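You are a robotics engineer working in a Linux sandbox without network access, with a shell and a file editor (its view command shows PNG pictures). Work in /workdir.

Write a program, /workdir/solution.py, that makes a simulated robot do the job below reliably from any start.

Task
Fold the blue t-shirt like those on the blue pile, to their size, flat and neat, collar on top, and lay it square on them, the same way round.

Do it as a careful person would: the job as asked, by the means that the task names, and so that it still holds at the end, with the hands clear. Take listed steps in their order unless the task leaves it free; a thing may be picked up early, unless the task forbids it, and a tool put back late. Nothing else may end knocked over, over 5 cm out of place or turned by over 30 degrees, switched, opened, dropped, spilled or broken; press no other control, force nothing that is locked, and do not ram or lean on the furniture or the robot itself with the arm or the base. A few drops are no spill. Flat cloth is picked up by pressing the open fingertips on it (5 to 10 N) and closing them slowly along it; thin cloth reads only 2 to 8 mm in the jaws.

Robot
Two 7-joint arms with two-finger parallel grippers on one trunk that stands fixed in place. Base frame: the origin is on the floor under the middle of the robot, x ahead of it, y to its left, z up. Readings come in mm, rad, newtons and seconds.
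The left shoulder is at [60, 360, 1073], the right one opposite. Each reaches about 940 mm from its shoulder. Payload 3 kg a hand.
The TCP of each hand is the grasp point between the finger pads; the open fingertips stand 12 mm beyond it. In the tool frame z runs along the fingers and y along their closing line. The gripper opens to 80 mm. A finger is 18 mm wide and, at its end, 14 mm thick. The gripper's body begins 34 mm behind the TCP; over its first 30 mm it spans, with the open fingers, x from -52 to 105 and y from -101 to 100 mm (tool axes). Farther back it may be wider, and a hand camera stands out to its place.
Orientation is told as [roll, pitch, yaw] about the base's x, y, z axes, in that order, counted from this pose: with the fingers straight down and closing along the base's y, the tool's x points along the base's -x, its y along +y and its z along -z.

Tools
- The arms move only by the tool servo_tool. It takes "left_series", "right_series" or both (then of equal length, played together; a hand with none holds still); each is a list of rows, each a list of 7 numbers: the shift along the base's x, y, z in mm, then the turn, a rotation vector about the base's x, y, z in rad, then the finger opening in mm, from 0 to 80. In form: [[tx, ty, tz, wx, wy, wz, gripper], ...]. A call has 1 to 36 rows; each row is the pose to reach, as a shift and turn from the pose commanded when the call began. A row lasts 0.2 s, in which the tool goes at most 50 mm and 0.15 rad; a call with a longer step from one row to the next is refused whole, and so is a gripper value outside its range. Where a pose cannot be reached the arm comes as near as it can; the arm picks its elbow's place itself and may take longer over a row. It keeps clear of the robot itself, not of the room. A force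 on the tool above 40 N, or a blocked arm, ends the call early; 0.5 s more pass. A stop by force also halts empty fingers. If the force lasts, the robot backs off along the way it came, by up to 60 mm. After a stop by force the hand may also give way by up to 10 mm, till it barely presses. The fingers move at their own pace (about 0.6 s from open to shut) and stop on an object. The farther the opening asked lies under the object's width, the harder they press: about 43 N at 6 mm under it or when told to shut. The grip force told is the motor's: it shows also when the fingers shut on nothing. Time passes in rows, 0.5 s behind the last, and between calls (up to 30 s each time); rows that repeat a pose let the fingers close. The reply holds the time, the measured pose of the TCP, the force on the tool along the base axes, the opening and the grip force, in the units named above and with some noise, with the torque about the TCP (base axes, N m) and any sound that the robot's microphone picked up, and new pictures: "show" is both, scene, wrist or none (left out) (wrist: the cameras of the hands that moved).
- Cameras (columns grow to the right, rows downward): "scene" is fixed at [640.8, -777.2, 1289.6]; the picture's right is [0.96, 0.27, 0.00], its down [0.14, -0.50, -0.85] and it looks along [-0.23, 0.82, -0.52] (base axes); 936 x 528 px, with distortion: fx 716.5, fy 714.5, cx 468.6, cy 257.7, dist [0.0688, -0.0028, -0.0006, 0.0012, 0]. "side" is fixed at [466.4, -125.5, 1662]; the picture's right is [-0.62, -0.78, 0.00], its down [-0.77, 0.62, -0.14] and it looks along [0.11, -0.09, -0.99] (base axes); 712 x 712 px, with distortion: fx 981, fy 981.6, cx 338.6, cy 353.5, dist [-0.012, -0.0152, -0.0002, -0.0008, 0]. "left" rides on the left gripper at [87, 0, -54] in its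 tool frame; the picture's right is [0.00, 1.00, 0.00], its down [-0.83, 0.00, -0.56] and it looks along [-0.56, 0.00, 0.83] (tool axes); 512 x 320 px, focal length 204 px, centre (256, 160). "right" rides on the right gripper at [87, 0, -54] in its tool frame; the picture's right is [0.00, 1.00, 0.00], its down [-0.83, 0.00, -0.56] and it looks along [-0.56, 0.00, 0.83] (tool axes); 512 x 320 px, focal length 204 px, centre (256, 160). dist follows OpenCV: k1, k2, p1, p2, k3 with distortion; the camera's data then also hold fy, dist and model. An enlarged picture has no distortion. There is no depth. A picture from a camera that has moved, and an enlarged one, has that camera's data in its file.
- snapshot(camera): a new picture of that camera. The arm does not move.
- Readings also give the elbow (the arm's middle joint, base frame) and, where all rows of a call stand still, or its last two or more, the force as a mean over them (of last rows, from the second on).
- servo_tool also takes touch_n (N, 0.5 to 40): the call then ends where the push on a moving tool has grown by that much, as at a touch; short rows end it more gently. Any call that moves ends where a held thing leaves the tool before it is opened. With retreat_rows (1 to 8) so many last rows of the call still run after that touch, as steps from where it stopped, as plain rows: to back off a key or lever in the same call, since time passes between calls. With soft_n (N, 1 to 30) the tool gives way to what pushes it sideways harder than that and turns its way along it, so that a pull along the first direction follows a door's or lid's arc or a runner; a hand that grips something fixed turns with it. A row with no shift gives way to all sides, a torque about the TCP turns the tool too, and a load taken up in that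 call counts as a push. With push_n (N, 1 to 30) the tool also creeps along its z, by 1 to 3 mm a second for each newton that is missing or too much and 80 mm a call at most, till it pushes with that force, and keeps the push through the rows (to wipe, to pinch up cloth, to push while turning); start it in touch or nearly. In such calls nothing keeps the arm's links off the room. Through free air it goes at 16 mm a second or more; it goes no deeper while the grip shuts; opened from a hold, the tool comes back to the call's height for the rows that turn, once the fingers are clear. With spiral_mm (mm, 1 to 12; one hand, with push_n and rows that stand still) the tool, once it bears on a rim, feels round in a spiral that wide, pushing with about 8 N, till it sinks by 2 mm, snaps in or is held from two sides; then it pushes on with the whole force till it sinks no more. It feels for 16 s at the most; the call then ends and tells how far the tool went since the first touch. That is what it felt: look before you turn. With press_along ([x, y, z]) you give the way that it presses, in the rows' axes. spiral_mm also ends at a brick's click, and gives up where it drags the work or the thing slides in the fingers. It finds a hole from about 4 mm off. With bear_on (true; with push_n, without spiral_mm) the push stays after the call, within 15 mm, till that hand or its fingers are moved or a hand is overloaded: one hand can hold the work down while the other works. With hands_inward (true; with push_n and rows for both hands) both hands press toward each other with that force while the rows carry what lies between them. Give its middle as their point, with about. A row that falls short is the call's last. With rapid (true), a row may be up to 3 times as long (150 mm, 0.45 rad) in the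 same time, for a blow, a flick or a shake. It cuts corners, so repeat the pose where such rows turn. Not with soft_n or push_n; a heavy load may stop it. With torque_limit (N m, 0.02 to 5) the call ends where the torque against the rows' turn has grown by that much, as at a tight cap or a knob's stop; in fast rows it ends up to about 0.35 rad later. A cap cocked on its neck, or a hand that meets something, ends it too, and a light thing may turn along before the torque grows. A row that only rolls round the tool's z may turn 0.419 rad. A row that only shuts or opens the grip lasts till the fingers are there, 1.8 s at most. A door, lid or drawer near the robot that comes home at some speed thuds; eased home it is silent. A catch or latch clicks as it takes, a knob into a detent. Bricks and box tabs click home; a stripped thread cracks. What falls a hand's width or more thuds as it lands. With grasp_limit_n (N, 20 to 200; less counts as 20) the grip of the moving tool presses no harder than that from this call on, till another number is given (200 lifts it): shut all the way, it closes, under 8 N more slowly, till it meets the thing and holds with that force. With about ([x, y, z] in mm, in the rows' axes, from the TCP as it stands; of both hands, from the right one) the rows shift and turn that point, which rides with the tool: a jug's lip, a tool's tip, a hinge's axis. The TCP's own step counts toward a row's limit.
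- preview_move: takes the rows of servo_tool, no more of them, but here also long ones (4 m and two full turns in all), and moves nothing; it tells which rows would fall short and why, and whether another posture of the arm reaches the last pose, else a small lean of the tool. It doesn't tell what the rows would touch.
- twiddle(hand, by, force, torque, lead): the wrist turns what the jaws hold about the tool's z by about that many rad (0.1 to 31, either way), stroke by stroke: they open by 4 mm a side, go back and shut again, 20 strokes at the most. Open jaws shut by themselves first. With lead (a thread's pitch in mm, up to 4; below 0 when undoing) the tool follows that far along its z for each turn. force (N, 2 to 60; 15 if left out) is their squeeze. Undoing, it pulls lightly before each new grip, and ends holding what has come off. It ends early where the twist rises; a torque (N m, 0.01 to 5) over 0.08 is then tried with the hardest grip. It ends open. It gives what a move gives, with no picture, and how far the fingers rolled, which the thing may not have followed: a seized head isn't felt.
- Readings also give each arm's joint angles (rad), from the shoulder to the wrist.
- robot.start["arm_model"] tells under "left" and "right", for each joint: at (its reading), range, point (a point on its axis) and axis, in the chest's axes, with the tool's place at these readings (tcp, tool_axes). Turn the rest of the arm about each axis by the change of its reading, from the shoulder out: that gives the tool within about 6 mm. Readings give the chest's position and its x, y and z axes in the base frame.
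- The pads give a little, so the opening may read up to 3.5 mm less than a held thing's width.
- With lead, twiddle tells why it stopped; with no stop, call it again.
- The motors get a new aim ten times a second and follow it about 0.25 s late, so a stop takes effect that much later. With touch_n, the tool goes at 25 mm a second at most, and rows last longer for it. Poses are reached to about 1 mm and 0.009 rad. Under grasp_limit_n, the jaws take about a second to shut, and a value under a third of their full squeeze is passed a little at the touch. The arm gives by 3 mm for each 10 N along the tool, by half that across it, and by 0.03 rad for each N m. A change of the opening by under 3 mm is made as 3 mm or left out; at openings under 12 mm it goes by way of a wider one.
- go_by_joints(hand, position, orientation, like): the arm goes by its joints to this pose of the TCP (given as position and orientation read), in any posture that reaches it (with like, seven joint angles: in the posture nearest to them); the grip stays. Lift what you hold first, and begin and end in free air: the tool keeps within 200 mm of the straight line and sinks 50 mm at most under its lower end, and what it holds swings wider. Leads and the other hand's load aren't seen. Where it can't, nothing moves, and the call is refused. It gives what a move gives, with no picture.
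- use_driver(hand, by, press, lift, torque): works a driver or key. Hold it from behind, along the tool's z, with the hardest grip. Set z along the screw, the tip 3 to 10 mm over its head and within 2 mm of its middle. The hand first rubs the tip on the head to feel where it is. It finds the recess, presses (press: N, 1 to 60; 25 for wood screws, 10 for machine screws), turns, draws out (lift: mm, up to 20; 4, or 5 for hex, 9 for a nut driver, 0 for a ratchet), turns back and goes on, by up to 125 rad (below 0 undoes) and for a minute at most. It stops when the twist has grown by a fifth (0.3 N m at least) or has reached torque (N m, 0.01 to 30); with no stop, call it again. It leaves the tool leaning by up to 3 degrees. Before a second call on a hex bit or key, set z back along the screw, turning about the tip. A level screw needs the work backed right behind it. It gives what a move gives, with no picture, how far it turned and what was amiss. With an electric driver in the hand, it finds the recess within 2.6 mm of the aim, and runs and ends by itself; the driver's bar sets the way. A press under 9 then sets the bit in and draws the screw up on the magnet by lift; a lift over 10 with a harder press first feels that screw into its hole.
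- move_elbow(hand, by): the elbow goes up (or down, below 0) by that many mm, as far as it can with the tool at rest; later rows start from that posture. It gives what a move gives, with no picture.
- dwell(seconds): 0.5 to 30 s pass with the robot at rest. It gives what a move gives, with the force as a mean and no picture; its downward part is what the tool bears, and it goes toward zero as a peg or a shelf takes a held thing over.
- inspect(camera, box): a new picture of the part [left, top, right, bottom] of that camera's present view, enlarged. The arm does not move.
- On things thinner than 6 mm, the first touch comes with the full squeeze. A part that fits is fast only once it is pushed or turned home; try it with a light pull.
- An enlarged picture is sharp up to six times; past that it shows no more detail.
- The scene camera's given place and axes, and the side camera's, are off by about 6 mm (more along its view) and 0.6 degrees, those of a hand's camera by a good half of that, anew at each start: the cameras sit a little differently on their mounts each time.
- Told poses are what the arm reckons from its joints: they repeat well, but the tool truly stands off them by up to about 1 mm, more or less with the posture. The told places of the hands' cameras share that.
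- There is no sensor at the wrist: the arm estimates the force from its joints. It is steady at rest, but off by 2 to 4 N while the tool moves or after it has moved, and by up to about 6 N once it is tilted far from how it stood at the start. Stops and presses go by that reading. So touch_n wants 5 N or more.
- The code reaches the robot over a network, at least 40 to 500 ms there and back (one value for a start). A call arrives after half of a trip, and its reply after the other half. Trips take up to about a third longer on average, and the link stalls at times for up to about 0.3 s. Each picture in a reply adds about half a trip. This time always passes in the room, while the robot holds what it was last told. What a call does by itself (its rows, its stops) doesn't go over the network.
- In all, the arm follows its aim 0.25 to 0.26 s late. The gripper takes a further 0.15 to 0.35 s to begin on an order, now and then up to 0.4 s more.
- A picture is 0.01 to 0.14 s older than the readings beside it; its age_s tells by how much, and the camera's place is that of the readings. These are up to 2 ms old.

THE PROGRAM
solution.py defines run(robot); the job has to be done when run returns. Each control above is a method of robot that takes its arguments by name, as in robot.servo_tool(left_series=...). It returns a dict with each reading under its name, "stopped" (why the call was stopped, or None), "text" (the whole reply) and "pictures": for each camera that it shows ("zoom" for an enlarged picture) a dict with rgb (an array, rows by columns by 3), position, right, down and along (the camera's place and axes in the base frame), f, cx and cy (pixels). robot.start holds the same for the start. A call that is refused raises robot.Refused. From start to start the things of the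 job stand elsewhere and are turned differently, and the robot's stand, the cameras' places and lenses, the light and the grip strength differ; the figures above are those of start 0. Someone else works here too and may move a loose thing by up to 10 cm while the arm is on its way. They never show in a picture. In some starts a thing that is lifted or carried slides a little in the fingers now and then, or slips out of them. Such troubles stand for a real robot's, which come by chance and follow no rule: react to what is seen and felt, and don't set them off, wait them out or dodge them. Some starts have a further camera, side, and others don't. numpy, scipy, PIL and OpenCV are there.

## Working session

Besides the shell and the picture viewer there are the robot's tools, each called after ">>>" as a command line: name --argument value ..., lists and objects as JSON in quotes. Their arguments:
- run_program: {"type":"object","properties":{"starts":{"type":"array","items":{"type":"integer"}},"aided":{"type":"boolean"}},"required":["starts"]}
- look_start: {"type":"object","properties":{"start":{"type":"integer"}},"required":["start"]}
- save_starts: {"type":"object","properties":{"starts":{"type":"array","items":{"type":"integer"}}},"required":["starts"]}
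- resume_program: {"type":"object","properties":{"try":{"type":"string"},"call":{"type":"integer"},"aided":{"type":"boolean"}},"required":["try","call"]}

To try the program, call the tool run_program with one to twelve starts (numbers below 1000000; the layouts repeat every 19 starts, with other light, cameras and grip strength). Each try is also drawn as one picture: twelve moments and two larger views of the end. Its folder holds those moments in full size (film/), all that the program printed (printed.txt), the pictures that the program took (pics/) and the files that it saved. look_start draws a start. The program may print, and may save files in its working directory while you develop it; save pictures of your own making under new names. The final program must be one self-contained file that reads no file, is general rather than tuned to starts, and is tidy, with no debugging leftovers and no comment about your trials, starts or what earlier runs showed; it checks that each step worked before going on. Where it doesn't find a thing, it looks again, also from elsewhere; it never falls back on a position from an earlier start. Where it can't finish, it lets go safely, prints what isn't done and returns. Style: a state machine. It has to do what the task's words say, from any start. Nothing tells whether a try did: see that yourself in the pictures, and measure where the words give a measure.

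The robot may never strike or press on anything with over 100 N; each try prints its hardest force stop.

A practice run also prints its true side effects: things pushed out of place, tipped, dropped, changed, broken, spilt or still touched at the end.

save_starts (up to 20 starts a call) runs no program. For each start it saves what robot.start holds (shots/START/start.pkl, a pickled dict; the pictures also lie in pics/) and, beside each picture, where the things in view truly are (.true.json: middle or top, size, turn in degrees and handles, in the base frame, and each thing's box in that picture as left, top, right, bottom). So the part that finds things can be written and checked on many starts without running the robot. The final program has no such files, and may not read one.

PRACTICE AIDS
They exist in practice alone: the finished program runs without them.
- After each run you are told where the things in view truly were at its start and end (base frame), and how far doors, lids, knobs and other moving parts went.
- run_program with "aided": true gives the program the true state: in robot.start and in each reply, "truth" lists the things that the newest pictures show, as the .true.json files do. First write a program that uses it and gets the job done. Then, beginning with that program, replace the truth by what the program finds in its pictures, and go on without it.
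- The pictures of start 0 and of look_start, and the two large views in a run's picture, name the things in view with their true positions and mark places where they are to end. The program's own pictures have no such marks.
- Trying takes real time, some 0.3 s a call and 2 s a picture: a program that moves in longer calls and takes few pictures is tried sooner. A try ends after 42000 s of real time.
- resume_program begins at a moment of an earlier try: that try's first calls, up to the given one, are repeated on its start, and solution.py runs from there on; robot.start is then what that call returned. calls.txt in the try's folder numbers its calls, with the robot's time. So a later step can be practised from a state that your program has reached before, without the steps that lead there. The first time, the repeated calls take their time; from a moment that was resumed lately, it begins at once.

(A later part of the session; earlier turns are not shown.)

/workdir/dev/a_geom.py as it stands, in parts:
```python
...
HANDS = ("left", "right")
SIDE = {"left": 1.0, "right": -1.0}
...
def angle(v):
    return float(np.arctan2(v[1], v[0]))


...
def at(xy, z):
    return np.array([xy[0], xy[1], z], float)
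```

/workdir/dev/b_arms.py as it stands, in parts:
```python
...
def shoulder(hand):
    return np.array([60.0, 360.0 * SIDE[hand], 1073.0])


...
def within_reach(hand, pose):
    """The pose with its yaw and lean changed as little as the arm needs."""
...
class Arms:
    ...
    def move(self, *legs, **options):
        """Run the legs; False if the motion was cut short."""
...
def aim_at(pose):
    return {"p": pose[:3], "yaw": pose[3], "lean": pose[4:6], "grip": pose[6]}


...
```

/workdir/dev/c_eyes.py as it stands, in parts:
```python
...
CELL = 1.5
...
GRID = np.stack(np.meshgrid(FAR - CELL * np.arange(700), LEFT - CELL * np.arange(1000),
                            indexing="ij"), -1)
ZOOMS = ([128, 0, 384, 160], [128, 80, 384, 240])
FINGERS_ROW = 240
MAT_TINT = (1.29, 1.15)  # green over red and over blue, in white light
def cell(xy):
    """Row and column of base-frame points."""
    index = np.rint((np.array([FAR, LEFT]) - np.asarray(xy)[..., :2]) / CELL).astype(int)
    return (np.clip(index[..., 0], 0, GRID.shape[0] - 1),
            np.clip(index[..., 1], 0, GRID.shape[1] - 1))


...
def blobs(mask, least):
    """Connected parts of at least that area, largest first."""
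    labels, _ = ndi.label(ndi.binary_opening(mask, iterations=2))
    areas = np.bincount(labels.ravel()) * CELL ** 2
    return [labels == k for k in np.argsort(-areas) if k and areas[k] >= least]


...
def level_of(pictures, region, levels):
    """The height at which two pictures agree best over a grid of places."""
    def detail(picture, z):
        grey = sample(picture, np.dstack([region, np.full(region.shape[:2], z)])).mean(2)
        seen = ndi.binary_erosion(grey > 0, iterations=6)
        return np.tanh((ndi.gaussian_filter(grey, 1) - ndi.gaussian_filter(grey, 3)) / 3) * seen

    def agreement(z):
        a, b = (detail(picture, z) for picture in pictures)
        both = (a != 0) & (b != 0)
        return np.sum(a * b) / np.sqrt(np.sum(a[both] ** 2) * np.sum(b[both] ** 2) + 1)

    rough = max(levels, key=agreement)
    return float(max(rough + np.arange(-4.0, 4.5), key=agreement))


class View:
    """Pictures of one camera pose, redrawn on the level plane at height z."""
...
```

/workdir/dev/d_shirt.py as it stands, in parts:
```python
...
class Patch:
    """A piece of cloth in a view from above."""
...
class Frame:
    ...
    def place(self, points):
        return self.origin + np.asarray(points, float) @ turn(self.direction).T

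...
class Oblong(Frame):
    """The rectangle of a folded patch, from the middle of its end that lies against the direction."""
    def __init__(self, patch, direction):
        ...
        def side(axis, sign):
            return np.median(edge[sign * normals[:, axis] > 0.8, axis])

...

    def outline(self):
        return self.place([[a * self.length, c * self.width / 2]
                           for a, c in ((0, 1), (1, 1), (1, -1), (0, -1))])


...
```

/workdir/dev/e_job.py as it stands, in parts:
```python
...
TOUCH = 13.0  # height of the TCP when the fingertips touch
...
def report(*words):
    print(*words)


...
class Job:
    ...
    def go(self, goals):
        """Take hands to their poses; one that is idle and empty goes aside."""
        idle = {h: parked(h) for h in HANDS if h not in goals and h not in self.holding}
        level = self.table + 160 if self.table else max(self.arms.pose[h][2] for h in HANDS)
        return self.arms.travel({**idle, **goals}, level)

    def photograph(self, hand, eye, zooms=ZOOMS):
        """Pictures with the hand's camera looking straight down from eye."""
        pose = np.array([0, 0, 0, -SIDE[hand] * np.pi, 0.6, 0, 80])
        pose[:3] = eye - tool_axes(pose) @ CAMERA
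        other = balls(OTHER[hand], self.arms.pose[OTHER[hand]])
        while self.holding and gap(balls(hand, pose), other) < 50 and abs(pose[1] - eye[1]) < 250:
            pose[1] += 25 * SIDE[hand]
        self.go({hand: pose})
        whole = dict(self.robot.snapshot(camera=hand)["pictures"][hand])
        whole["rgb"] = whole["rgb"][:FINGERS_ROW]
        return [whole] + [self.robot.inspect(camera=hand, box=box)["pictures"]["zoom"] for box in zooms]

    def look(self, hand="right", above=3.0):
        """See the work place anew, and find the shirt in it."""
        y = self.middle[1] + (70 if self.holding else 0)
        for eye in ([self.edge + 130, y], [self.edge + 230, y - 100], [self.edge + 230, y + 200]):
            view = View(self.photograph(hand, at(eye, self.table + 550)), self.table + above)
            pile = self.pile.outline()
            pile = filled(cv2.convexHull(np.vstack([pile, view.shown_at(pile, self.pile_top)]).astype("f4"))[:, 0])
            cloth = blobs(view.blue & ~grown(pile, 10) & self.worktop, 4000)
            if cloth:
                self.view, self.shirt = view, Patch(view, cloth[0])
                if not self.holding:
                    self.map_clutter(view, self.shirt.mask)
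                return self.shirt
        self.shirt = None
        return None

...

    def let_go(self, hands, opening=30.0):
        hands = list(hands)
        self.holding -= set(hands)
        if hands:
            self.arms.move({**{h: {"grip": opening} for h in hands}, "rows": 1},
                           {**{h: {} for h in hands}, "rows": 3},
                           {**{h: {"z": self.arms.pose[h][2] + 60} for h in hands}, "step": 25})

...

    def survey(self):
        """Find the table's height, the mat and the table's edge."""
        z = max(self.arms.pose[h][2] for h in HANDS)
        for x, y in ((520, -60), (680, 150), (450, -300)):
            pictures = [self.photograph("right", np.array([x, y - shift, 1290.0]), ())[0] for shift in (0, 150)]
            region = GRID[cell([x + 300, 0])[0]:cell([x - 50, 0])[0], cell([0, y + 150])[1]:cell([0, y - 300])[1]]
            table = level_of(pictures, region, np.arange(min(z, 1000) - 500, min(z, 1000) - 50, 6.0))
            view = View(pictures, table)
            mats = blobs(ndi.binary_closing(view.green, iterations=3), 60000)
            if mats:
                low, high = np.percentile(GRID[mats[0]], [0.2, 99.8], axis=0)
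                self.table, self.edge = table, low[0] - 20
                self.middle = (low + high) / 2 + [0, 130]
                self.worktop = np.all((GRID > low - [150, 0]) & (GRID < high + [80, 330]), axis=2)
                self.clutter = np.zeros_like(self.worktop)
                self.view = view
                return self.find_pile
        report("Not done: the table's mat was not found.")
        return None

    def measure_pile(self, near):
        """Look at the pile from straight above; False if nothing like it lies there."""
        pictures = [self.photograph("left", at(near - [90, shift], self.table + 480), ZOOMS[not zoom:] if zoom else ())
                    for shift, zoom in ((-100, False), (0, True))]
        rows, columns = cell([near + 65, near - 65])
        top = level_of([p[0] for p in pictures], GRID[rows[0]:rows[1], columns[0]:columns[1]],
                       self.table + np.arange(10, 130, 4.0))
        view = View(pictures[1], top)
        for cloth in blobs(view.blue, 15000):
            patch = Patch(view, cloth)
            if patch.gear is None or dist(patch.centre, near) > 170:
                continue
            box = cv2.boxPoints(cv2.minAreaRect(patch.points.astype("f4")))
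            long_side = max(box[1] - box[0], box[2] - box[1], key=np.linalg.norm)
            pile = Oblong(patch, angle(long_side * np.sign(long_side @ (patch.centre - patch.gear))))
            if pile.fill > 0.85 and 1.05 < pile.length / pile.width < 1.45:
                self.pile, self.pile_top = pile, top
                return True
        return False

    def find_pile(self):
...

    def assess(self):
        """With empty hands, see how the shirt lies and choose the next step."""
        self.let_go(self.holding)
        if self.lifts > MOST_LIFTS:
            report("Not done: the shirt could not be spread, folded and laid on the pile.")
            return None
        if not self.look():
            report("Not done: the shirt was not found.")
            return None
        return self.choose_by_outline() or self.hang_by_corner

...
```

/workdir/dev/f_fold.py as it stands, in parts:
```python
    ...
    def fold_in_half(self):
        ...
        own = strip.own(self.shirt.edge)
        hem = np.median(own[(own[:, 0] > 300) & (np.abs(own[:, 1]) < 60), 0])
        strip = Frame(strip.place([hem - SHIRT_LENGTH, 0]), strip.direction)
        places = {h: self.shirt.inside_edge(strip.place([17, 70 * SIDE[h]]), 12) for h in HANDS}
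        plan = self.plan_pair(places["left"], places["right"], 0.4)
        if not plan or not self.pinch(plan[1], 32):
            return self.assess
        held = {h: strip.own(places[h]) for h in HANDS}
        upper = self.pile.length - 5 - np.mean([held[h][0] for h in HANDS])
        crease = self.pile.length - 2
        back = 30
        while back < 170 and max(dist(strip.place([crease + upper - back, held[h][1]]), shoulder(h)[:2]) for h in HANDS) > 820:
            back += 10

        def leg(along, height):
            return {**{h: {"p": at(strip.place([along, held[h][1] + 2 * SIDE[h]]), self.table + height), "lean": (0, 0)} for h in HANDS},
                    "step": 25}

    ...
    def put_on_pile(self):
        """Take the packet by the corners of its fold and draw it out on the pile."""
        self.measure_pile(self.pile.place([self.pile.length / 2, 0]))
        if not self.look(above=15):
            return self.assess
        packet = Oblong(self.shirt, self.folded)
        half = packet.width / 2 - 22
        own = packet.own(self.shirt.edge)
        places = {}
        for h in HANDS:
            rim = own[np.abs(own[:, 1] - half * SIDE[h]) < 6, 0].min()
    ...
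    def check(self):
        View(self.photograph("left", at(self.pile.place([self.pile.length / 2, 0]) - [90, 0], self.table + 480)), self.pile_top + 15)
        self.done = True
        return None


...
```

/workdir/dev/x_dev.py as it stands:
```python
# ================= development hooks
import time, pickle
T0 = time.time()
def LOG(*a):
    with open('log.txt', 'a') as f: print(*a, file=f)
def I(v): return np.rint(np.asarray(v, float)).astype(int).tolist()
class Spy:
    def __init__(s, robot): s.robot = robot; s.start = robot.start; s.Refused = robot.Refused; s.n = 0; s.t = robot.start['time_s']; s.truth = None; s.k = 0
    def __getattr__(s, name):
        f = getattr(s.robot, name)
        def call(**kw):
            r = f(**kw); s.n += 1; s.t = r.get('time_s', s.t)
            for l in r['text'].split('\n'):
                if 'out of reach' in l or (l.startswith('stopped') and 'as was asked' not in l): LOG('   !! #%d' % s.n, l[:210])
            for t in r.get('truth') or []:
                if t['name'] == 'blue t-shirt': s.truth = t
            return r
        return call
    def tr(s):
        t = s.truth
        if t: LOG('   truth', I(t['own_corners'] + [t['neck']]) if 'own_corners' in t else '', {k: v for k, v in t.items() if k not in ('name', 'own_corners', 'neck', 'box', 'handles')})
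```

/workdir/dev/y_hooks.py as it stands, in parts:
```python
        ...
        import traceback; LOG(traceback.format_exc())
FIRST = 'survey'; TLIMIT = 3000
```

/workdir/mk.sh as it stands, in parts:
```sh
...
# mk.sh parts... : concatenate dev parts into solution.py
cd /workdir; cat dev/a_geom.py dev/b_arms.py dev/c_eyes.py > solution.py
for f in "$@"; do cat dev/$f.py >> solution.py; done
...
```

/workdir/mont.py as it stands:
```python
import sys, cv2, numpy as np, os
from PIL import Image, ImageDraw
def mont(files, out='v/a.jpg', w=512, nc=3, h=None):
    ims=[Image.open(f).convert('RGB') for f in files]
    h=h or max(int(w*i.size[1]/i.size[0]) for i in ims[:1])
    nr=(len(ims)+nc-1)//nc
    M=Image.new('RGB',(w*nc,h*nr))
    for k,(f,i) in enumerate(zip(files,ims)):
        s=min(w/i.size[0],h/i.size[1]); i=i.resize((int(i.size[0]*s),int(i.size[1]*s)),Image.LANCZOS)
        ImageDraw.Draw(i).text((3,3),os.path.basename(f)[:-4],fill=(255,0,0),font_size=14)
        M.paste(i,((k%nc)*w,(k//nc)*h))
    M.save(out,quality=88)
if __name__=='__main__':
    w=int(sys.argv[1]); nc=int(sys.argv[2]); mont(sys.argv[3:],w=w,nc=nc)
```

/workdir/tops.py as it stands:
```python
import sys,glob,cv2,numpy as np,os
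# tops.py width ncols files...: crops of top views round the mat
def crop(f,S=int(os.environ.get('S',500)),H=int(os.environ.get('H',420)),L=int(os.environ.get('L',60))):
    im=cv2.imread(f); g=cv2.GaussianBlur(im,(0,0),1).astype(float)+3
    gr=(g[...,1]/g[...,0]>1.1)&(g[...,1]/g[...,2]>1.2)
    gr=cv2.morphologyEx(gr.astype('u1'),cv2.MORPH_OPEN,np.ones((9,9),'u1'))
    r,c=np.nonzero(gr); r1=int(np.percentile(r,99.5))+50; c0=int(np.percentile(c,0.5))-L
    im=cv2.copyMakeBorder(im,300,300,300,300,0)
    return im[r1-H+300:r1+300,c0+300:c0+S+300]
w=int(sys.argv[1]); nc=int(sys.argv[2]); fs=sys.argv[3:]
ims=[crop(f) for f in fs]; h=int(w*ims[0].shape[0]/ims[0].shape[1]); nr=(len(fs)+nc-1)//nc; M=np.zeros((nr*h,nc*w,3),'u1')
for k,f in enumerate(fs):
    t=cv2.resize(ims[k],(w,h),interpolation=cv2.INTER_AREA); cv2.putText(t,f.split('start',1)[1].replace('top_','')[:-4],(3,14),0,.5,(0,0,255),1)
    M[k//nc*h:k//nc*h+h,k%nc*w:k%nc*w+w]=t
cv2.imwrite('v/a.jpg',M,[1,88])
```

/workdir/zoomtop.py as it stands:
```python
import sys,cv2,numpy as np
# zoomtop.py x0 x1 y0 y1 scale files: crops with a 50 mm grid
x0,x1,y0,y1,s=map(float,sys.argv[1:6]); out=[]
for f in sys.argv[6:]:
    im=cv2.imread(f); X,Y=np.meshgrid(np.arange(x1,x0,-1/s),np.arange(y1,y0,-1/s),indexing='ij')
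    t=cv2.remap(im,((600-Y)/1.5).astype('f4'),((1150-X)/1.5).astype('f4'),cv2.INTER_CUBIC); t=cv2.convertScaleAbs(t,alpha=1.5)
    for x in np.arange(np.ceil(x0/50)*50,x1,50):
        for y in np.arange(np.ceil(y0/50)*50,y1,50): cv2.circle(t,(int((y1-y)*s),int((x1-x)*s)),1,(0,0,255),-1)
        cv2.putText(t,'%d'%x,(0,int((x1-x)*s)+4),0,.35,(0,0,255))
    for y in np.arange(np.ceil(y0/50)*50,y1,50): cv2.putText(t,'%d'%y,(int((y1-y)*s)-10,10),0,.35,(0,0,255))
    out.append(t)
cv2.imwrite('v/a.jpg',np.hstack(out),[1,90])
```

```bash
cd /workdir && head -16 runs/012_start33/calls.txt | tr '\n' ';'; head -6 runs/012_start35/calls.txt | tr '\n' ';'; python3 mont.py 660 2 runs/012_start33/top_0[23]*.jpg runs/012_start35/top_0[12]*.jpg
```

```text
1 5.8 s servo_tool;2 5.9 s snapshot;3 7.6 s servo_tool;4 7.7 s snapshot;5 12.7 s servo_tool;6 12.8 s snapshot;7 14.4 s servo_tool;8 14.5 s snapshot;9 14.7 s inspect;10 14.8 s inspect;11 18.3 s servo_tool;12 20.0 s move_elbow;13 20.1 s snapshot;14 21.6 s servo_tool;15 22.7 s move_elbow;16 22.8 s snapshot;1 5.7 s servo_tool;2 7.0 s move_elbow;3 7.2 s snapshot;4 9.0 s servo_tool;5 9.2 s snapshot;6 14.3 s servo_tool;
```

View /workdir/v/a.jpg

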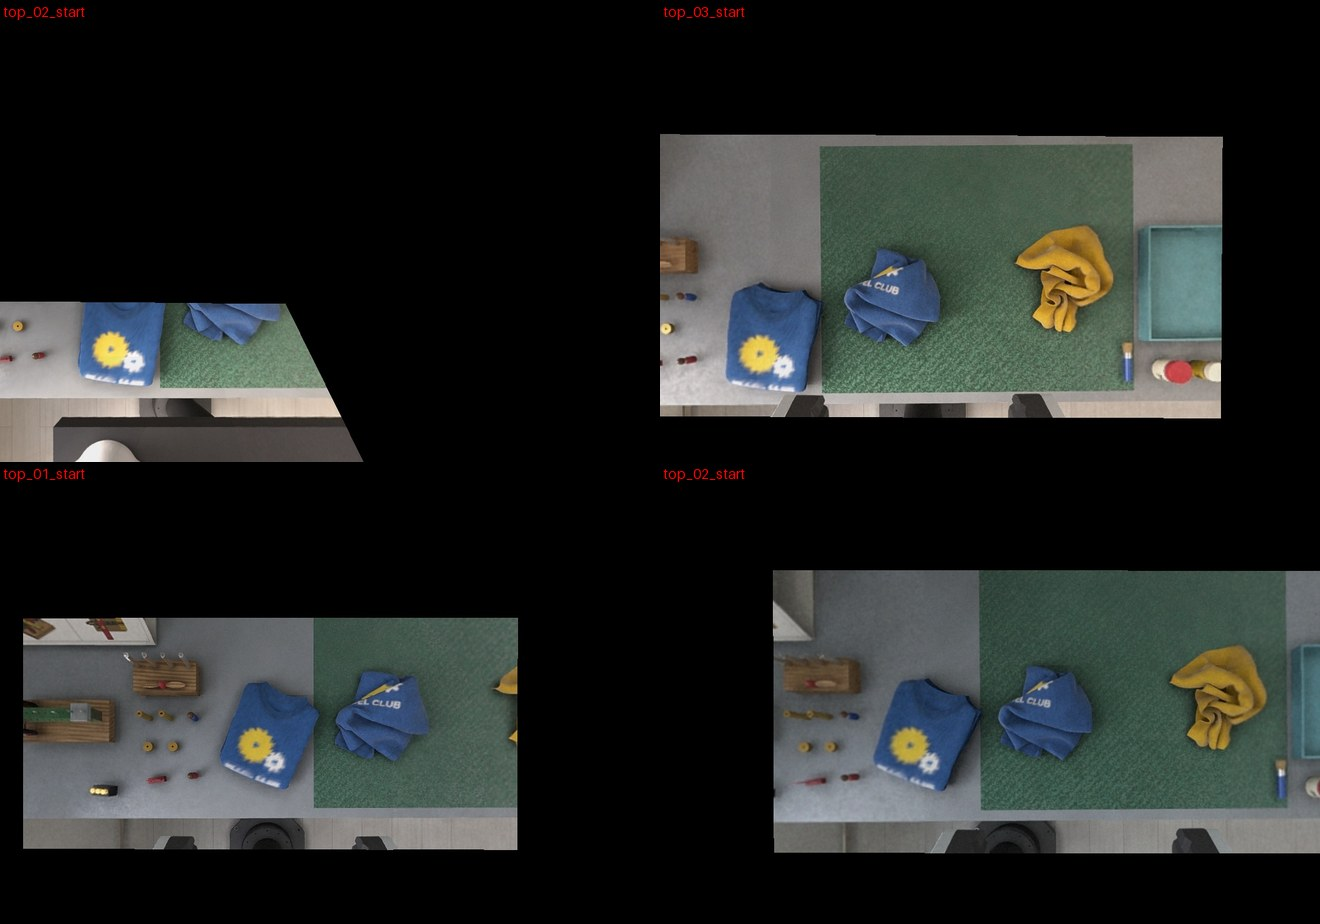

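```bash
cd /workdir && python3 zoomtop.py 380 690 -170 150 2.2 runs/012_start35/top_01*.jpg && python3 - <<'E'
import cv2,numpy as np
im=cv2.imread('v/a.jpg')
for c,y,col in (((534,-9),-112,(0,255,255)),((544,-5),-115,(255,255,0))):
    t=np.radians(y+90); v=np.array([np.cos(t),np.sin(t)]); n=np.array([-v[1],v[0]])
    P=np.array([np.array(c)+a*114.5*v+b*94.5*n for a,b in((1,1),(1,-1),(-1,-1),(-1,1))])
    cv2.polylines(im,[np.int32(np.c_[(150-P[:,1])*2.2,(690-P[:,0])*2.2])],True,col,1)
cv2.imwrite('v/a.jpg',im)
E
```

```text
(no output)
```

View /workdir/v/a.jpg

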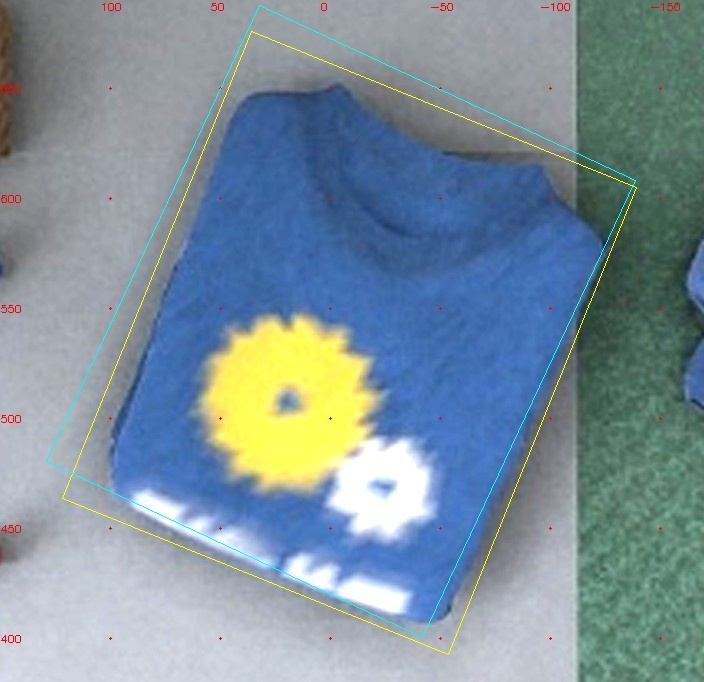

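```bash
cd /workdir && python3 - <<'E'
s=open('dev/c_eyes.py').read()
s=s.replace("FINGERS_ROW = 240","FINGERS_ROW = 220").replace("[128, 80, 384, 240]","[128, 60, 384, 220]")
s=s.replace('''    rough = max(levels, key=agreement)
    return float(max(rough + np.arange(-4.0, 4.5), key=agreement))''','''    return float(max(levels, key=agreement))''')
open('dev/c_eyes.py','w').write(s)
s=open('dev/e_job.py').read()
s=s.replace("-SIDE[hand] * np.pi, 0.6, 0, 80])","-SIDE[hand] * np.pi, 0.55, 0, 80])")
s=s.replace("for eye in ([self.edge + 130, y], [self.edge + 230, y - 100], [self.edge + 230, y + 200]):\n            view = View(self.photograph(hand, at(eye, self.table + 550))",
 "for eye in ([self.edge + 150, y], [self.edge + 230, y - 100], [self.edge + 230, y + 200]):\n            view = View(self.photograph(hand, at(eye, self.table + (520 if self.holding else 580)))")
a=s.index("    def survey(self):"); b=s.index("    def assess(self):")
s=s[:a]+'''    def survey(self):
        """Find the mat, the table's height and its edge."""
        z = min(self.arms.pose[h][2] for h in HANDS)
        for x, y in ((430, -20), (650, 150), (650, -250)):
            pictures = [self.photograph("right", np.array([x, y - shift, 1340.0]), ())[0] for shift in (0, 220)]
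            rows, columns = cell([[x + 380, y + 150], [x + 50, y - 370]])
            rough = level_of(pictures, GRID[rows[0]:rows[1], columns[0]:columns[1]], np.arange(z - 550, z - 50, 5.0))
            view = View(pictures, rough)
            mats = blobs(ndi.binary_closing(view.green, iterations=3), 60000)
            if not mats:
                continue
            low, high = np.percentile(GRID[mats[0]], [0.2, 99.8], axis=0)
            bare = np.minimum(ndi.distance_transform_edt(mats[0]) * CELL, 90)
            away = np.linalg.norm(GRID - shoulder("right")[:2], axis=2)
            spot = GRID[np.unravel_index(np.argmax(bare - np.abs(away - 600) / 8), bare.shape)]
            self.table = rough
            self.table = self.feel("right", spot, rough + 60, rough - 30)
            if self.table is not None:
                self.edge, self.middle = low[0] - 22, (low + high) / 2 + [0, 130]
                self.worktop = np.all((GRID > low - [150, 0]) & (GRID < high + [80, 330]), axis=2)
                self.clutter = np.zeros_like(self.worktop)
                return self.find_pile
        report("Not done: the table's mat was not found.")
        return None

    def feel(self, hand, place, highest, lowest):
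        """The height of the surface at a place, by touch; None if nothing is met."""
        pose = within_reach(hand, np.array([*place, highest + TOUCH, -SIDE[hand] * 1.7, 0, 0, 20]))
        self.go({hand: pose + [0, 0, 100, 0, 0, 0, 0]})
        self.arms.move({hand: aim_at(pose)})
        self.arms.move({hand: {"z": lowest + TOUCH}, "step": 20}, touch_n=6)
        return self.arms.place(hand)[2] - TOUCH if self.arms.now["stopped"] else None

    def pile_pictures(self, near):
        return self.photograph("left", at([max(near[0] - 20, 400), near[1]], self.table + 540))

    def measure_pile(self, pictures, top):
        """The pile's rectangle, from its fold toward its collar; None if nothing like it shows."""
        view = View(pictures, top - 8)
        found = []
        for cloth in blobs(view.blue, 20000):
            patch = Patch(view, cloth)
            if patch.gear is not None:
                box = cv2.boxPoints(cv2.minAreaRect(patch.points.astype("f4")))
                long_side = max(box[1] - box[0], box[2] - box[1], key=np.linalg.norm)
                pile = Oblong(patch, angle(long_side * np.sign(long_side @ (patch.centre - patch.gear))))
                if pile.fill > 0.87 and 1.05 < pile.length / pile.width < 1.4:
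                    found.append(pile)
        return max(found, key=lambda pile: pile.fill, default=None)

    def find_pile(self):
        """Tell the pile from the crumpled shirt by its straight sides, and feel its height."""
        for shift in (300, 100, 500, -100):
            eye = [self.edge + 200, min(self.middle[1] + shift, 350)]
            pile = self.measure_pile(self.pile_pictures(eye), self.table + 40)
            if not pile:
                continue
            pictures = self.pile_pictures(pile.middle())
            top = self.feel("left", pile.middle(), self.table + 100, self.table + 8)
            self.pile = top and self.measure_pile(pictures, top)
            if self.pile:
                self.pile_top = top
                return self.assess
        report("Not done: the pile of folded shirts was not found.")
        return None

'''+s[b:]
open('dev/e_job.py','w').write(s)
s=open('dev/d_shirt.py').read()
s=s.replace("    def outline(self):","    def middle(self):\n        return self.place([self.length / 2, 0])\n\n    def outline(self):")
s=s.replace("return np.median(edge[sign * normals[:, axis] > 0.8, axis])","return sign * np.percentile(sign * edge[sign * normals[:, axis] > 0.8, axis], 70)")
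open('dev/d_shirt.py','w').write(s)
s=open('dev/f_fold.py').read()
s=s.replace("self.measure_pile(self.pile.place([self.pile.length / 2, 0]))","self.pile = self.measure_pile(self.pile_pictures(self.pile.middle()), self.pile_top) or self.pile")
s=s.replace('View(self.photograph("left", at(self.pile.place([self.pile.length / 2, 0]) - [90, 0], self.table + 480)), self.pile_top + 15)','View(self.pile_pictures(self.pile.middle()), self.pile_top + 12)')
s=s.replace("upper = self.pile.length - 5 - np.mean","upper = self.pile.length + 2 - np.mean").replace("crease = self.pile.length - 2","crease = self.pile.length + 5")
open('dev/f_fold.py','w').write(s)
s=open('dev/y_hooks.py').read()
a=s.index("    def measure_pile"); b=s.index("    def let_go")
s=s[:a]+'''    def measure_pile(s, pics, top):
        p = super().measure_pile(pics, top)
        LOG('   pile', p and (I(p.middle()), '%.1f' % (np.degrees(p.direction)-90), I([p.width, p.length]), '%.2f' % p.fill), 'top %.0f table %.0f edge %.0f' % (top, s.table, s.edge)); return p
'''+s[b:]
s=s.replace("TLIMIT = 3000","TLIMIT = 3300")
open('dev/y_hooks.py','w').write(s)
s=open('dev/x_dev.py').read()
s=s.replace("if 'out of reach' in l or","if name == 'move_elbow' and l.startswith('time_s'): LOG('   elbow', kw['hand'], np.round(r[kw['hand']+'_joint angles'], 1))\n                elif name != 'move_elbow' and 'out of reach' in l or")
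open('dev/x_dev.py','w').write(s)
E
./mk.sh d_shirt e_job f_fold x_dev y_hooks; cat > summ.sh <<'E'
#!/bin/sh
# summ.sh RUN : one line of states per start
for d in /workdir/runs/$1_*; do echo "$(basename $d | cut -d_ -f2) $(grep -E '^\[|REPORT|Error' $d/log.txt | sed -E 's/^\[[^]]*\] //; s/hang_by_corner/HC/; s/draw_out/ro/; s/take_tail/tt/; s/take_far_corner/fc/; s/spread/SP/; s/assess/a/; s/lay_by_shoulders/SH/; s/lay_by_side/SI/; s/survey|find_pile//; s/fold_sides/FS/; s/fold_in_half/FH/; s/put_on_pile/PUT/' | tr '\n' ' ') $(grep '^\[' $d/log.txt | tail -1 | cut -d']' -f1)]"; grep '!!' $d/log.txt | cut -c1-170 | head -${2:-3}; done
E
chmod +x summ.sh
```

```text
(no output)
```

>>> run_program --starts '[19,20,22,24,28,31,33,35]' --aided true

```text
start 19: the program ran to its end; ended at 170 s after 80 calls; force stops 0; side effects: club tee on the floor; picture: runs/013_start19/film.png
truly, at the start (base frame, mm): blue t-shirt middle [603.0, -240.0, 762.0], its own corners (two of the hem, then the upper outer ends) [[551.0, -262.0, 743.0], [607.0, -234.0, 742.0], [634.0, -303.0, 741.0], [561.0, -124.0, 742.0]], the middle of its top edge [649.0, -206.0, 742.0], 22% lying open; red pilot middle [538.0, 272.0, 758.0], turned -90.0 degrees; yellow cloth middle [706.0, -567.0, 761.0], its own corners [[640.0, -506.0, 741.0], [594.0, -568.0, 761.0], [812.0, -644.0, 743.0], [751.0, -455.0, 743.0]], 24% lying open; folded blue t-shirt middle [732.0, 40.0, 771.0], turned -88.0 degrees
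truly, at the end (base frame, mm): blue t-shirt middle [410.0, -512.0, 27.0], its own corners (two of the hem, then the upper outer ends) [[498.0, -532.0, 2.0], [417.0, -465.0, 1.0], [412.0, -521.0, 1.0], [472.0, -457.0, 13.0]], the middle of its top edge [483.0, -576.0, 20.0], 19% lying open; black engine middle [503.0, 482.0, 757.0], turned -96.0 degrees

start 20: the program ran to its end; ended at 579 s after 215 calls; force stops 0; side effects: none; picture: runs/013_start20/film.png
truly, at the start (base frame, mm): blue t-shirt middle [570.0, -127.0, 762.0], its own corners (two of the hem, then the upper outer ends) [[517.0, -144.0, 743.0], [575.0, -122.0, 742.0], [595.0, -193.0, 741.0], [542.0, -7.0, 741.0]], the middle of its top edge [621.0, -98.0, 742.0], 22% lying open; folded blue t-shirt middle [610.0, 154.0, 771.0], turned -74.0 degrees; folded blue t-shirt middle [620.0, 165.0, 750.0], turned -76.0 degrees; wing strut middle [690.0, 325.0, 792.0], turned -90.0 degrees; blue pilot middle [578.0, 322.0, 758.0], turned -90.0 degrees; wing strut middle [690.0, 363.0, 792.0], turned -90.0 degrees; yellow cloth middle [606.0, -517.0, 761.0], its own corners [[540.0, -456.0, 741.0], [494.0, -518.0, 761.0], [712.0, -594.0, 743.0], [651.0, -405.0, 743.0]], 24% lying open; wooden propeller middle [644.0, 382.0, 768.0], turned -90.0 degrees; wing strut middle [690.0, 401.0, 792.0], turned -90.0 degrees; brass sleeve middle [578.0, 382.0, 762.0], turned -90.0 degrees; strut block middle [668.0, 382.0, 755.0], turned -90.0 degrees; red pilot middle [438.0, 322.0, 758.0], turned -90.0 degrees; wing thumb nut middle [508.0, 372.0, 746.0], turned -90.0 degrees
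truly, at the end (base frame, mm): blue t-shirt middle [455.0, -231.0, 752.0], its own corners (two of the hem, then the upper outer ends) [[616.0, -242.0, 742.0], [505.0, -432.0, 747.0], [540.0, -198.0, 751.0], [410.0, -8.0, 743.0]], the middle of its top edge [422.0, -118.0, 745.0], 38% lying open; biplane fuselage middle [568.0, 627.0, 812.0], turned -90.0 degrees; black engine middle [403.0, 532.0, 757.0], turned -96.0 degrees
solution.py:310: RuntimeWarning: overflow encountered in multiply
  return cv2.distanceTransform((~mask).astype("u1"), cv2.DIST_L2, 5) * CELL <= by

start 22: the program ran to its end; ended at 395 s after 169 calls; force stops 1, the hardest at 55 N; side effects: none; picture: runs/013_start22/film.png
truly, at the start (base frame, mm): blue t-shirt middle [614.0, -239.0, 762.0], its own corners (two of the hem, then the upper outer ends) [[573.0, -277.0, 743.0], [616.0, -232.0, 742.0], [664.0, -288.0, 741.0], [537.0, -143.0, 741.0]], the middle of its top edge [647.0, -192.0, 742.0], 22% lying open; folded blue t-shirt middle [492.0, 58.0, 771.0], turned -90.0 degrees; folded blue t-shirt middle [502.0, 61.0, 750.0], turned -93.0 degrees; yellow cloth middle [606.0, -617.0, 761.0], its own corners [[540.0, -556.0, 741.0], [494.0, -618.0, 761.0], [712.0, -694.0, 743.0], [651.0, -505.0, 743.0]], 24% lying open; red pilot middle [438.0, 222.0, 758.0], turned -90.0 degrees; blue pilot middle [578.0, 222.0, 758.0], turned -90.0 degrees; wing strut middle [690.0, 225.0, 792.0], turned -90.0 degrees; wing thumb nut middle [508.0, 272.0, 746.0], turned -90.0 degrees; brass sleeve middle [578.0, 282.0, 762.0], turned -90.0 degrees; wing strut middle [690.0, 263.0, 792.0], turned -90.0 degrees; wooden propeller middle [644.0, 282.0, 768.0], turned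 -90.0 degrees
truly, at the end (base frame, mm): blue t-shirt middle [482.0, -247.0, 754.0], its own corners (two of the hem, then the upper outer ends) [[589.0, -78.0, 745.0], [510.0, -70.0, 742.0], [551.0, -254.0, 741.0], [486.0, -263.0, 786.0]], the middle of its top edge [469.0, -370.0, 758.0], 33% lying open; biplane fuselage middle [568.0, 527.0, 812.0], turned -90.0 degrees; yellow cloth middle [606.0, -617.0, 761.0], its own corners [[540.0, -556.0, 741.0], [494.0, -618.0, 761.0], [712.0, -694.0, 743.0], [651.0, -505.0, 743.0]], 24% lying open; black engine middle [403.0, 432.0, 757.0], turned -96.0 degrees

start 24: the program ran to its end; ended at 169 s after 81 calls; force stops 1, the hardest at 40 N; side effects: club tee on the floor; picture: runs/013_start24/film.png
truly, at the start (base frame, mm): blue t-shirt middle [550.0, -214.0, 762.0], its own corners (two of the hem, then the upper outer ends) [[496.0, -228.0, 743.0], [555.0, -209.0, 742.0], [570.0, -281.0, 741.0], [528.0, -93.0, 742.0]], the middle of its top edge [601.0, -189.0, 742.0], 22% lying open; folded blue t-shirt middle [516.0, 126.0, 771.0], turned -110.0 degrees; folded blue t-shirt middle [525.0, 129.0, 750.0], turned -113.0 degrees; wing strut middle [690.0, 325.0, 792.0], turned -90.0 degrees; yellow cloth middle [605.0, -517.0, 761.0], its own corners [[540.0, -456.0, 741.0], [494.0, -518.0, 761.0], [712.0, -594.0, 743.0], [651.0, -406.0, 743.0]], 24% lying open; blue pilot middle [578.0, 322.0, 758.0], turned -90.0 degrees; wing strut middle [690.0, 363.0, 792.0], turned -90.0 degrees; wooden propeller middle [644.0, 382.0, 768.0], turned -90.0 degrees; wing strut middle [690.0, 401.0, 792.0], turned -90.0 degrees; brass sleeve middle [578.0, 382.0, 762.0], turned -90.0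 degrees; strut block middle [668.0, 382.0, 755.0], turned -90.0 degrees; red pilot middle [438.0, 322.0, 758.0], turned -90.0 degrees; wing thumb nut middle [508.0, 372.0, 746.0], turned -90.0 degrees; wing strut middle [690.0, 439.0, 792.0], turned -90.0 degrees; brass sleeve middle [578.0, 432.0, 762.0], turned -90.0 degrees
truly, at the end (base frame, mm): blue t-shirt middle [263.0, -104.0, 35.0], its own corners (two of the hem, then the upper outer ends) [[331.0, -65.0, 2.0], [227.0, -127.0, 12.0], [224.0, -35.0, 59.0], [315.0, -132.0, 1.0]], the middle of its top edge [173.0, -100.0, 50.0], 18% lying open; biplane fuselage middle [568.0, 627.0, 812.0], turned -90.0 degrees; black engine middle [403.0, 532.0, 757.0], turned -96.0 degrees

start 28: the program ran to its end; ended at 622 s after 213 calls; force stops 0; side effects: none; picture: runs/013_start28/film.png
truly, at the start (base frame, mm): blue t-shirt middle [538.0, 11.0, 762.0], its own corners (two of the hem, then the upper outer ends) [[488.0, -14.0, 743.0], [542.0, 17.0, 742.0], [573.0, -50.0, 741.0], [490.0, 124.0, 742.0]], the middle of its top edge [583.0, 48.0, 742.0], 22% lying open; yellow cloth middle [605.0, -317.0, 761.0], its own corners [[540.0, -256.0, 741.0], [494.0, -318.0, 761.0], [712.0, -394.0, 743.0], [651.0, -206.0, 743.0]], 24% lying open; folded blue t-shirt middle [629.0, 299.0, 771.0], turned -63.0 degrees; folded blue t-shirt middle [635.0, 304.0, 750.0], turned -66.0 degrees; wing strut middle [690.0, 525.0, 792.0], turned -90.0 degrees; blue pilot middle [578.0, 522.0, 758.0], turned -90.0 degrees; wing strut middle [690.0, 563.0, 792.0], turned -90.0 degrees; wooden propeller middle [644.0, 582.0, 768.0], turned -90.0 degrees; brass sleeve middle [578.0,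 582.0, 762.0], turned -90.0 degrees; wing strut middle [690.0, 601.0, 792.0], turned -90.0 degrees; wing thumb nut middle [508.0, 572.0, 746.0], turned -90.0 degrees; strut block middle [668.0, 582.0, 755.0], turned -90.0 degrees; wing strut middle [690.0, 639.0, 792.0], turned -90.0 degrees
truly, at the end (base frame, mm): blue t-shirt middle [452.0, -53.0, 758.0], its own corners (two of the hem, then the upper outer ends) [[434.0, 56.0, 741.0], [522.0, -38.0, 747.0], [481.0, -257.0, 741.0], [374.0, 119.0, 741.0]], the middle of its top edge [425.0, -106.0, 742.0], 34% lying open; red tail fin middle [428.0, 612.0, 768.0], turned -82.0 degrees; red pilot middle [438.0, 522.0, 758.0], turned -90.0 degrees; wing thumb nut middle [508.0, 572.0, 746.0], turned -90.0 degrees; wing thumb nut middle [508.0, 632.0, 746.0], turned -90.0 degrees; brass sleeve middle [578.0, 582.0, 762.0], turned -90.0 degrees; brass sleeve middle [578.0, 632.0, 762.0], turned -90.0 degrees; black engine middle [403.0, 732.0, 757.0], turned -96.0 degrees; blue pilot middle [578.0, 522.0, 758.0], turned -90.0 degrees; wooden propeller middle [644.0, 582.0, 768.0], turned -90.0 degrees
solution.py:310: RuntimeWarning: overflow encountered in multiply
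  return cv2.distanceTransform((~mask).astype("u1"), cv2.DIST_L2, 5) * CELL <= by

start 31: the program ran to its end; ended at 162 s after 82 calls; force stops 0; side effects: club tee on the floor; picture: runs/013_start31/film.png
truly, at the start (base frame, mm): blue t-shirt middle [718.0, -219.0, 762.0], its own corners (two of the hem, then the upper outer ends) [[664.0, -232.0, 743.0], [723.0, -214.0, 742.0], [738.0, -286.0, 741.0], [696.0, -98.0, 742.0]], the middle of its top edge [769.0, -193.0, 742.0], 22% lying open; red pilot middle [588.0, 322.0, 758.0], turned -90.0 degrees; folded blue t-shirt middle [743.0, 155.0, 771.0], turned -65.0 degrees; folded blue t-shirt middle [750.0, 161.0, 750.0], turned -68.0 degrees; red tail fin middle [578.0, 412.0, 768.0], turned -82.0 degrees; wing thumb nut middle [658.0, 372.0, 746.0], turned -90.0 degrees; blue pilot middle [728.0, 322.0, 758.0], turned -90.0 degrees; yellow cloth middle [756.0, -517.0, 761.0], its own corners [[690.0, -456.0, 741.0], [644.0, -518.0, 761.0], [862.0, -594.0, 743.0], [801.0, -405.0, 743.0]], 24% lying open; brass sleeve middle [728.0, 382.0, 762.0], turned -90.0 degrees; wing thumb nut middle [658.0, 432.0, 746.0], turned -90.0 degrees; wing strut middle [840.0, 325.0, 792.0], turned -90.0 degrees; brass sleeve middle [728.0, 432.0, 762.0], turned -90.0 degrees; wooden propeller middle [794.0, 382.0, 768.0], turned -90.0 degrees
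truly, at the end (base frame, mm): blue t-shirt middle [482.0, -411.0, 31.0], its own corners (two of the hem, then the upper outer ends) [[558.0, -391.0, 29.0], [426.0, -323.0, 17.0], [488.0, -411.0, 1.0], [548.0, -342.0, 1.0]], the middle of its top edge [432.0, -412.0, 2.0], 16% lying open; black engine middle [553.0, 532.0, 757.0], turned -96.0 degrees

start 33: the program ran to its end; ended at 593 s after 212 calls; force stops 1, the hardest at 81 N; side effects: none; picture: runs/013_start33/film.png
truly, at the start (base frame, mm): blue t-shirt middle [475.0, 61.0, 762.0], its own corners (two of the hem, then the upper outer ends) [[426.0, 35.0, 743.0], [479.0, 67.0, 742.0], [511.0, 0.0, 741.0], [426.0, 174.0, 741.0]], the middle of its top edge [519.0, 98.0, 742.0], 22% lying open; folded blue t-shirt middle [386.0, 326.0, 771.0], turned -98.0 degrees; folded blue t-shirt middle [396.0, 322.0, 750.0], turned -101.0 degrees; yellow cloth middle [505.0, -317.0, 761.0], its own corners [[440.0, -256.0, 741.0], [394.0, -318.0, 761.0], [612.0, -394.0, 743.0], [551.0, -206.0, 743.0]], 24% lying open; wing strut middle [590.0, 525.0, 792.0], turned -90.0 degrees; blue pilot middle [478.0, 522.0, 758.0], turned -90.0 degrees; wing strut middle [590.0, 563.0, 792.0], turned -90.0 degrees; red pilot middle [338.0, 522.0, 758.0], turned -90.0 degrees; wooden propeller middle [544.0, 582.0, 768.0], turned -90.0 degrees; brass sleeve middle [478.0, 582.0, 762.0], turned -90.0 degrees; wing strut middle [590.0, 601.0, 792.0], turned -90.0 degrees; strut block middle [568.0, 582.0, 755.0], turned -90.0 degrees; wing thumb nut middle [408.0, 572.0, 746.0], turned -90.0 degrees
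truly, at the end (base frame, mm): blue t-shirt middle [570.0, -5.0, 745.0], its own corners (two of the hem, then the upper outer ends) [[825.0, 93.0, 742.0], [747.0, -196.0, 747.0], [443.0, -176.0, 748.0], [494.0, 215.0, 741.0]], the middle of its top edge [390.0, 33.0, 742.0], 89% lying open; wing strut middle [590.0, 601.0, 792.0], turned -90.0 degrees; wooden propeller middle [544.0, 582.0, 768.0], turned -90.0 degrees; wing strut middle [590.0, 639.0, 792.0], turned -90.0 degrees; wing strut middle [590.0, 563.0, 792.0], turned -90.0 degrees; brass sleeve middle [478.0, 582.0, 762.0], turned -90.0 degrees; brass sleeve middle [478.0, 632.0, 762.0], turned -90.0 degrees; wing strut middle [590.0, 525.0, 792.0], turned -90.0 degrees; blue pilot middle [478.0, 522.0, 758.0], turned -90.0 degrees; wing thumb nut middle [408.0, 572.0, 746.0], turned -90.0 degrees; wing thumb nut middle [408.0, 632.0, 746.0], turned -90.0 degrees; red tail fin middle [328.0, 612.0, 768.0], turned -82.0 degrees; red pilot middle [338.0, 522.0, 758.0], turned -90.0 degrees; strut block middle [568.0, 582.0, 755.0], turned -90.0 degrees
solution.py:310: RuntimeWarning: overflow encountered in multiply
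  return cv2.distanceTransform((~mask).astype("u1"), cv2.DIST_L2, 5) * CELL <= by

start 35: the program ran to its end; ended at 518 s after 202 calls; force stops 0; side effects: club pile was pushed out of place; polishing cloth was pushed out of place; picture: runs/013_start35/film.png
truly, at the start (base frame, mm): blue t-shirt middle [583.0, -279.0, 762.0], its own corners (two of the hem, then the upper outer ends) [[536.0, -308.0, 743.0], [586.0, -272.0, 742.0], [624.0, -336.0, 741.0], [525.0, -170.0, 742.0]], the middle of its top edge [624.0, -238.0, 742.0], 22% lying open; folded blue t-shirt middle [534.0, -9.0, 771.0], turned -112.0 degrees; folded blue t-shirt middle [544.0, -5.0, 750.0], turned -115.0 degrees; red pilot middle [438.0, 172.0, 758.0], turned -90.0 degrees; blue pilot middle [578.0, 172.0, 758.0], turned -90.0 degrees; wing strut middle [690.0, 175.0, 792.0], turned -90.0 degrees; wing thumb nut middle [508.0, 222.0, 746.0], turned -90.0 degrees; brass sleeve middle [578.0, 232.0, 762.0], turned -90.0 degrees; yellow cloth middle [606.0, -667.0, 761.0], its own corners [[540.0, -606.0, 741.0], [494.0, -668.0, 761.0], [712.0, -744.0, 743.0], [651.0, -555.0, 743.0]], 24% lying open; wing strut middle [690.0, 213.0, 792.0], turned -90.0 degrees; wooden propeller middle [644.0, 232.0, 768.0], turned -90.0 degrees; red tail fin middle [428.0, 262.0, 768.0], turned -82.0 degrees; strut block middle [668.0, 232.0, 755.0], turned -90.0 degrees; wing thumb nut middle [508.0, 282.0, 746.0], turned -90.0 degrees; wing strut middle [690.0, 251.0, 792.0], turned -90.0 degrees; brass sleeve middle [578.0, 282.0, 762.0], turned -90.0 degrees
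truly, at the end (base frame, mm): blue t-shirt middle [435.0, -13.0, 745.0], its own corners (two of the hem, then the upper outer ends) [[673.0, 13.0, 783.0], [539.0, -225.0, 753.0], [310.0, -148.0, 618.0], [456.0, 250.0, 750.0]], the middle of its top edge [408.0, 2.0, 758.0], 66% lying open; biplane fuselage middle [568.0, 477.0, 812.0], turned -90.0 degrees
solution.py:310: RuntimeWarning: overflow encountered in multiply
  return cv2.distanceTransform((~mask).astype("u1"), cv2.DIST_L2, 5) * CELL <= by
```

```bash
cd /workdir && ./summ.sh 013
```

```text
start19   a HC ro tt ro tt SP fc a REPORT Not done: the shirt was not found.  [840/149 #66]
start20   a HC ro tt ro tt SP fc SP fc a HC ro tt SP fc SP fc a HC ro tt ro tt ro tt SP fc a HC ro tt ro tt SP fc SP  [3287/542 #205]
start22   a HC ro tt ro a HC ro a HC ro a HC ro a HC ro a HC ro a HC ro a HC ro a HC ro a HC ro a HC ro a HC ro a HC ro a HC ro a HC ro a REPORT Not done: the shirt could not be SP, folded and laid on the pile.  [1701/386 #167]
   !! #19 stopped in row 5 (left hand): the force on the tool passed its limit at 55 N (the readings are from after the stop); the commanded pose is now the measured one
start24   a HC ro tt ro tt SP fc a REPORT Not done: the shirt was not found.  [1034/145 #65]
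   !! #18 stopped in row 5 (left hand): the force on the tool passed its limit at 40 N (the readings are from after the stop); the commanded pose is now the measured one
start28   a HC ro tt ro tt SP fc SP fc SP fc a HC ro tt ro tt SP fc SP fc a HC ro tt SP fc SP fc a SI a HC ro tt ro tt  [3279/608 #207]
start31   a HC ro tt ro tt SP fc a REPORT Not done: the shirt was not found.  [1245/142 #67]
start33   a HC ro tt ro tt SP recover a HC ro tt ro tt SP fc a SI recover a HC ro tt ro tt SP fc a SH a SH a SH a SH a  [3236/574 #205]
   !! #52 stopped in row 23 (left hand): the force on the tool passed its limit at 81 N (the readings are from after the stop); the commanded pose is now the measured one
start35   a HC ro tt ro tt SP fc SP fc SP fc SP fc a HC ro tt ro tt SP fc SP fc SP fc SP fc a HC ro a HC ro tt ro tt SP fc SP  [3266/495 #194]
   !! #53 left hand out of reach, approached as far as the arm can: row 4 (row 4: the arm would meet the other arm; short by 23.0 mm and 0.035 rad)
   !! #54 left hand out of reach, approached as far as the arm can: row 6 (row 6: the arm would meet the other arm; short by 20.0 mm and 0.0 rad)
   !! #59 left hand out of reach, approached as far as the arm can: row 4 (row 4: the arm would meet the other arm; short by 26.0 mm and 0.035 rad)
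```

```bash
cd /workdir; sed -n 1,40p runs/013_start19/log.txt | cut -c1-210; sed -n 1,14p runs/013_start22/log.txt | cut -c1-200; S=560 L=130 python3 tops.py 265 5 runs/013_start{19,24,31}/top_0[4-8]*.jpg
```

```text
[0/0 #0] survey
   elbow left [ 0.2 -0.4 -0.6  2.2 -0.3  1.3 -2.2]
[13/20 #8] find_pile
   pile ([741, 45], '-88.0', [182, 214], '0.95') top 778 table 738 edge 432
   pile ([741, 44], '-88.2', [180, 215], '0.95') top 779 table 738 edge 432
[24/37 #19] assess
   look 3 area 31 gear [651, -223] ([[551, -262, 743], [607, -234, 742], [634, -303, 741], [561, -124, 742], [649, -206, 742]], 0.22, 805.0)
[29/42 #23] hang_by_corner
[29/42 #23] draw_out
   pinch {'r': ([505, -253, 756], 3.9, [1.5, 0.0, 0.0], -0.1)}
   spot [562, -450] 1.67
[169/66 #29] take_tail
   look 4 area 50 gear None ([[503, -480, 802], [533, -446, 742], [463, -151, 741], [484, -135, 749], [574, -145, 743]], 0.29, 886.0)
   let go {'r': ([562, -450, 798], 3.7)}
[241/75 #35] draw_out
   pinch {'r': ([544, -133, 758], 5.5, [3.1, -0.0, -0.0], 0.0)}
   spot [562, -450] 1.67
[529/105 #42] take_tail
   look 5 area 63 gear None ([[592, -162, 757], [549, -104, 742], [625, -393, 741], [605, -455, 857], [571, -477, 851]], 0.38, 888.0)
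[581/110 #46] spread
   pinch {'l': ([559, -116, 754], 3.0, [-3.3, -0.0, 0.0], 0.3)}
   spot [373, -282] 0.10
   let go {'l': ([348, -30, 763], 3.0)}
[785/139 #54] take_far_corner
[840/149 #66] assess
   let go {'r': ([398, -534, 763], 2.3)}
REPORT Not done: the shirt was not found.
   truth [[498, -532, 2], [417, -465, 1], [412, -521, 1], [472, -457, 13], [483, -576, 20]] {'centre': [410.0, -512.0, 27.0], 'corners': [[319.0, -573.0, 7.0], [485.0, -608.0, 11.0], [479.0, -427.0, 6.0], [434.
[0/0 #0] survey
   elbow left [ 0.  -0.4 -0.5  2.2 -0.2  1.3 -2.3]
[13/19 #8] find_pile
   pile ([503, 59], '-90.5', [177, 211], '0.95') top 780 table 740 edge 340
   !! #19 stopped in row 5 (left hand): the force on the tool passed its limit at 55 N (the readings are from after the stop); the commanded pose is now the measured one
   pile ([502, 59], '-90.8', [178, 212], '0.95') top 777 table 740 edge 340
[24/35 #19] assess
   look 3 area 32 gear None ([[573, -277, 743], [616, -232, 742], [664, -288, 741], [537, -143, 741], [647, -192, 742]], 0.22, 805.0)
[28/40 #23] hang_by_corner
[28/40 #23] draw_out
   pinch {'r': ([699, -194, 760], 6.8, [2.4, -0.0, 0.0], -0.2)}
   spot [446, -492] 1.57
[238/68 #30] take_tail
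   look 4 area 46 gear None ([[489, -172, 748], [425, -172, 742], [478, -334, 741], [432, -360, 786], [473, -486, 824]], 0.3, 887.0)
```

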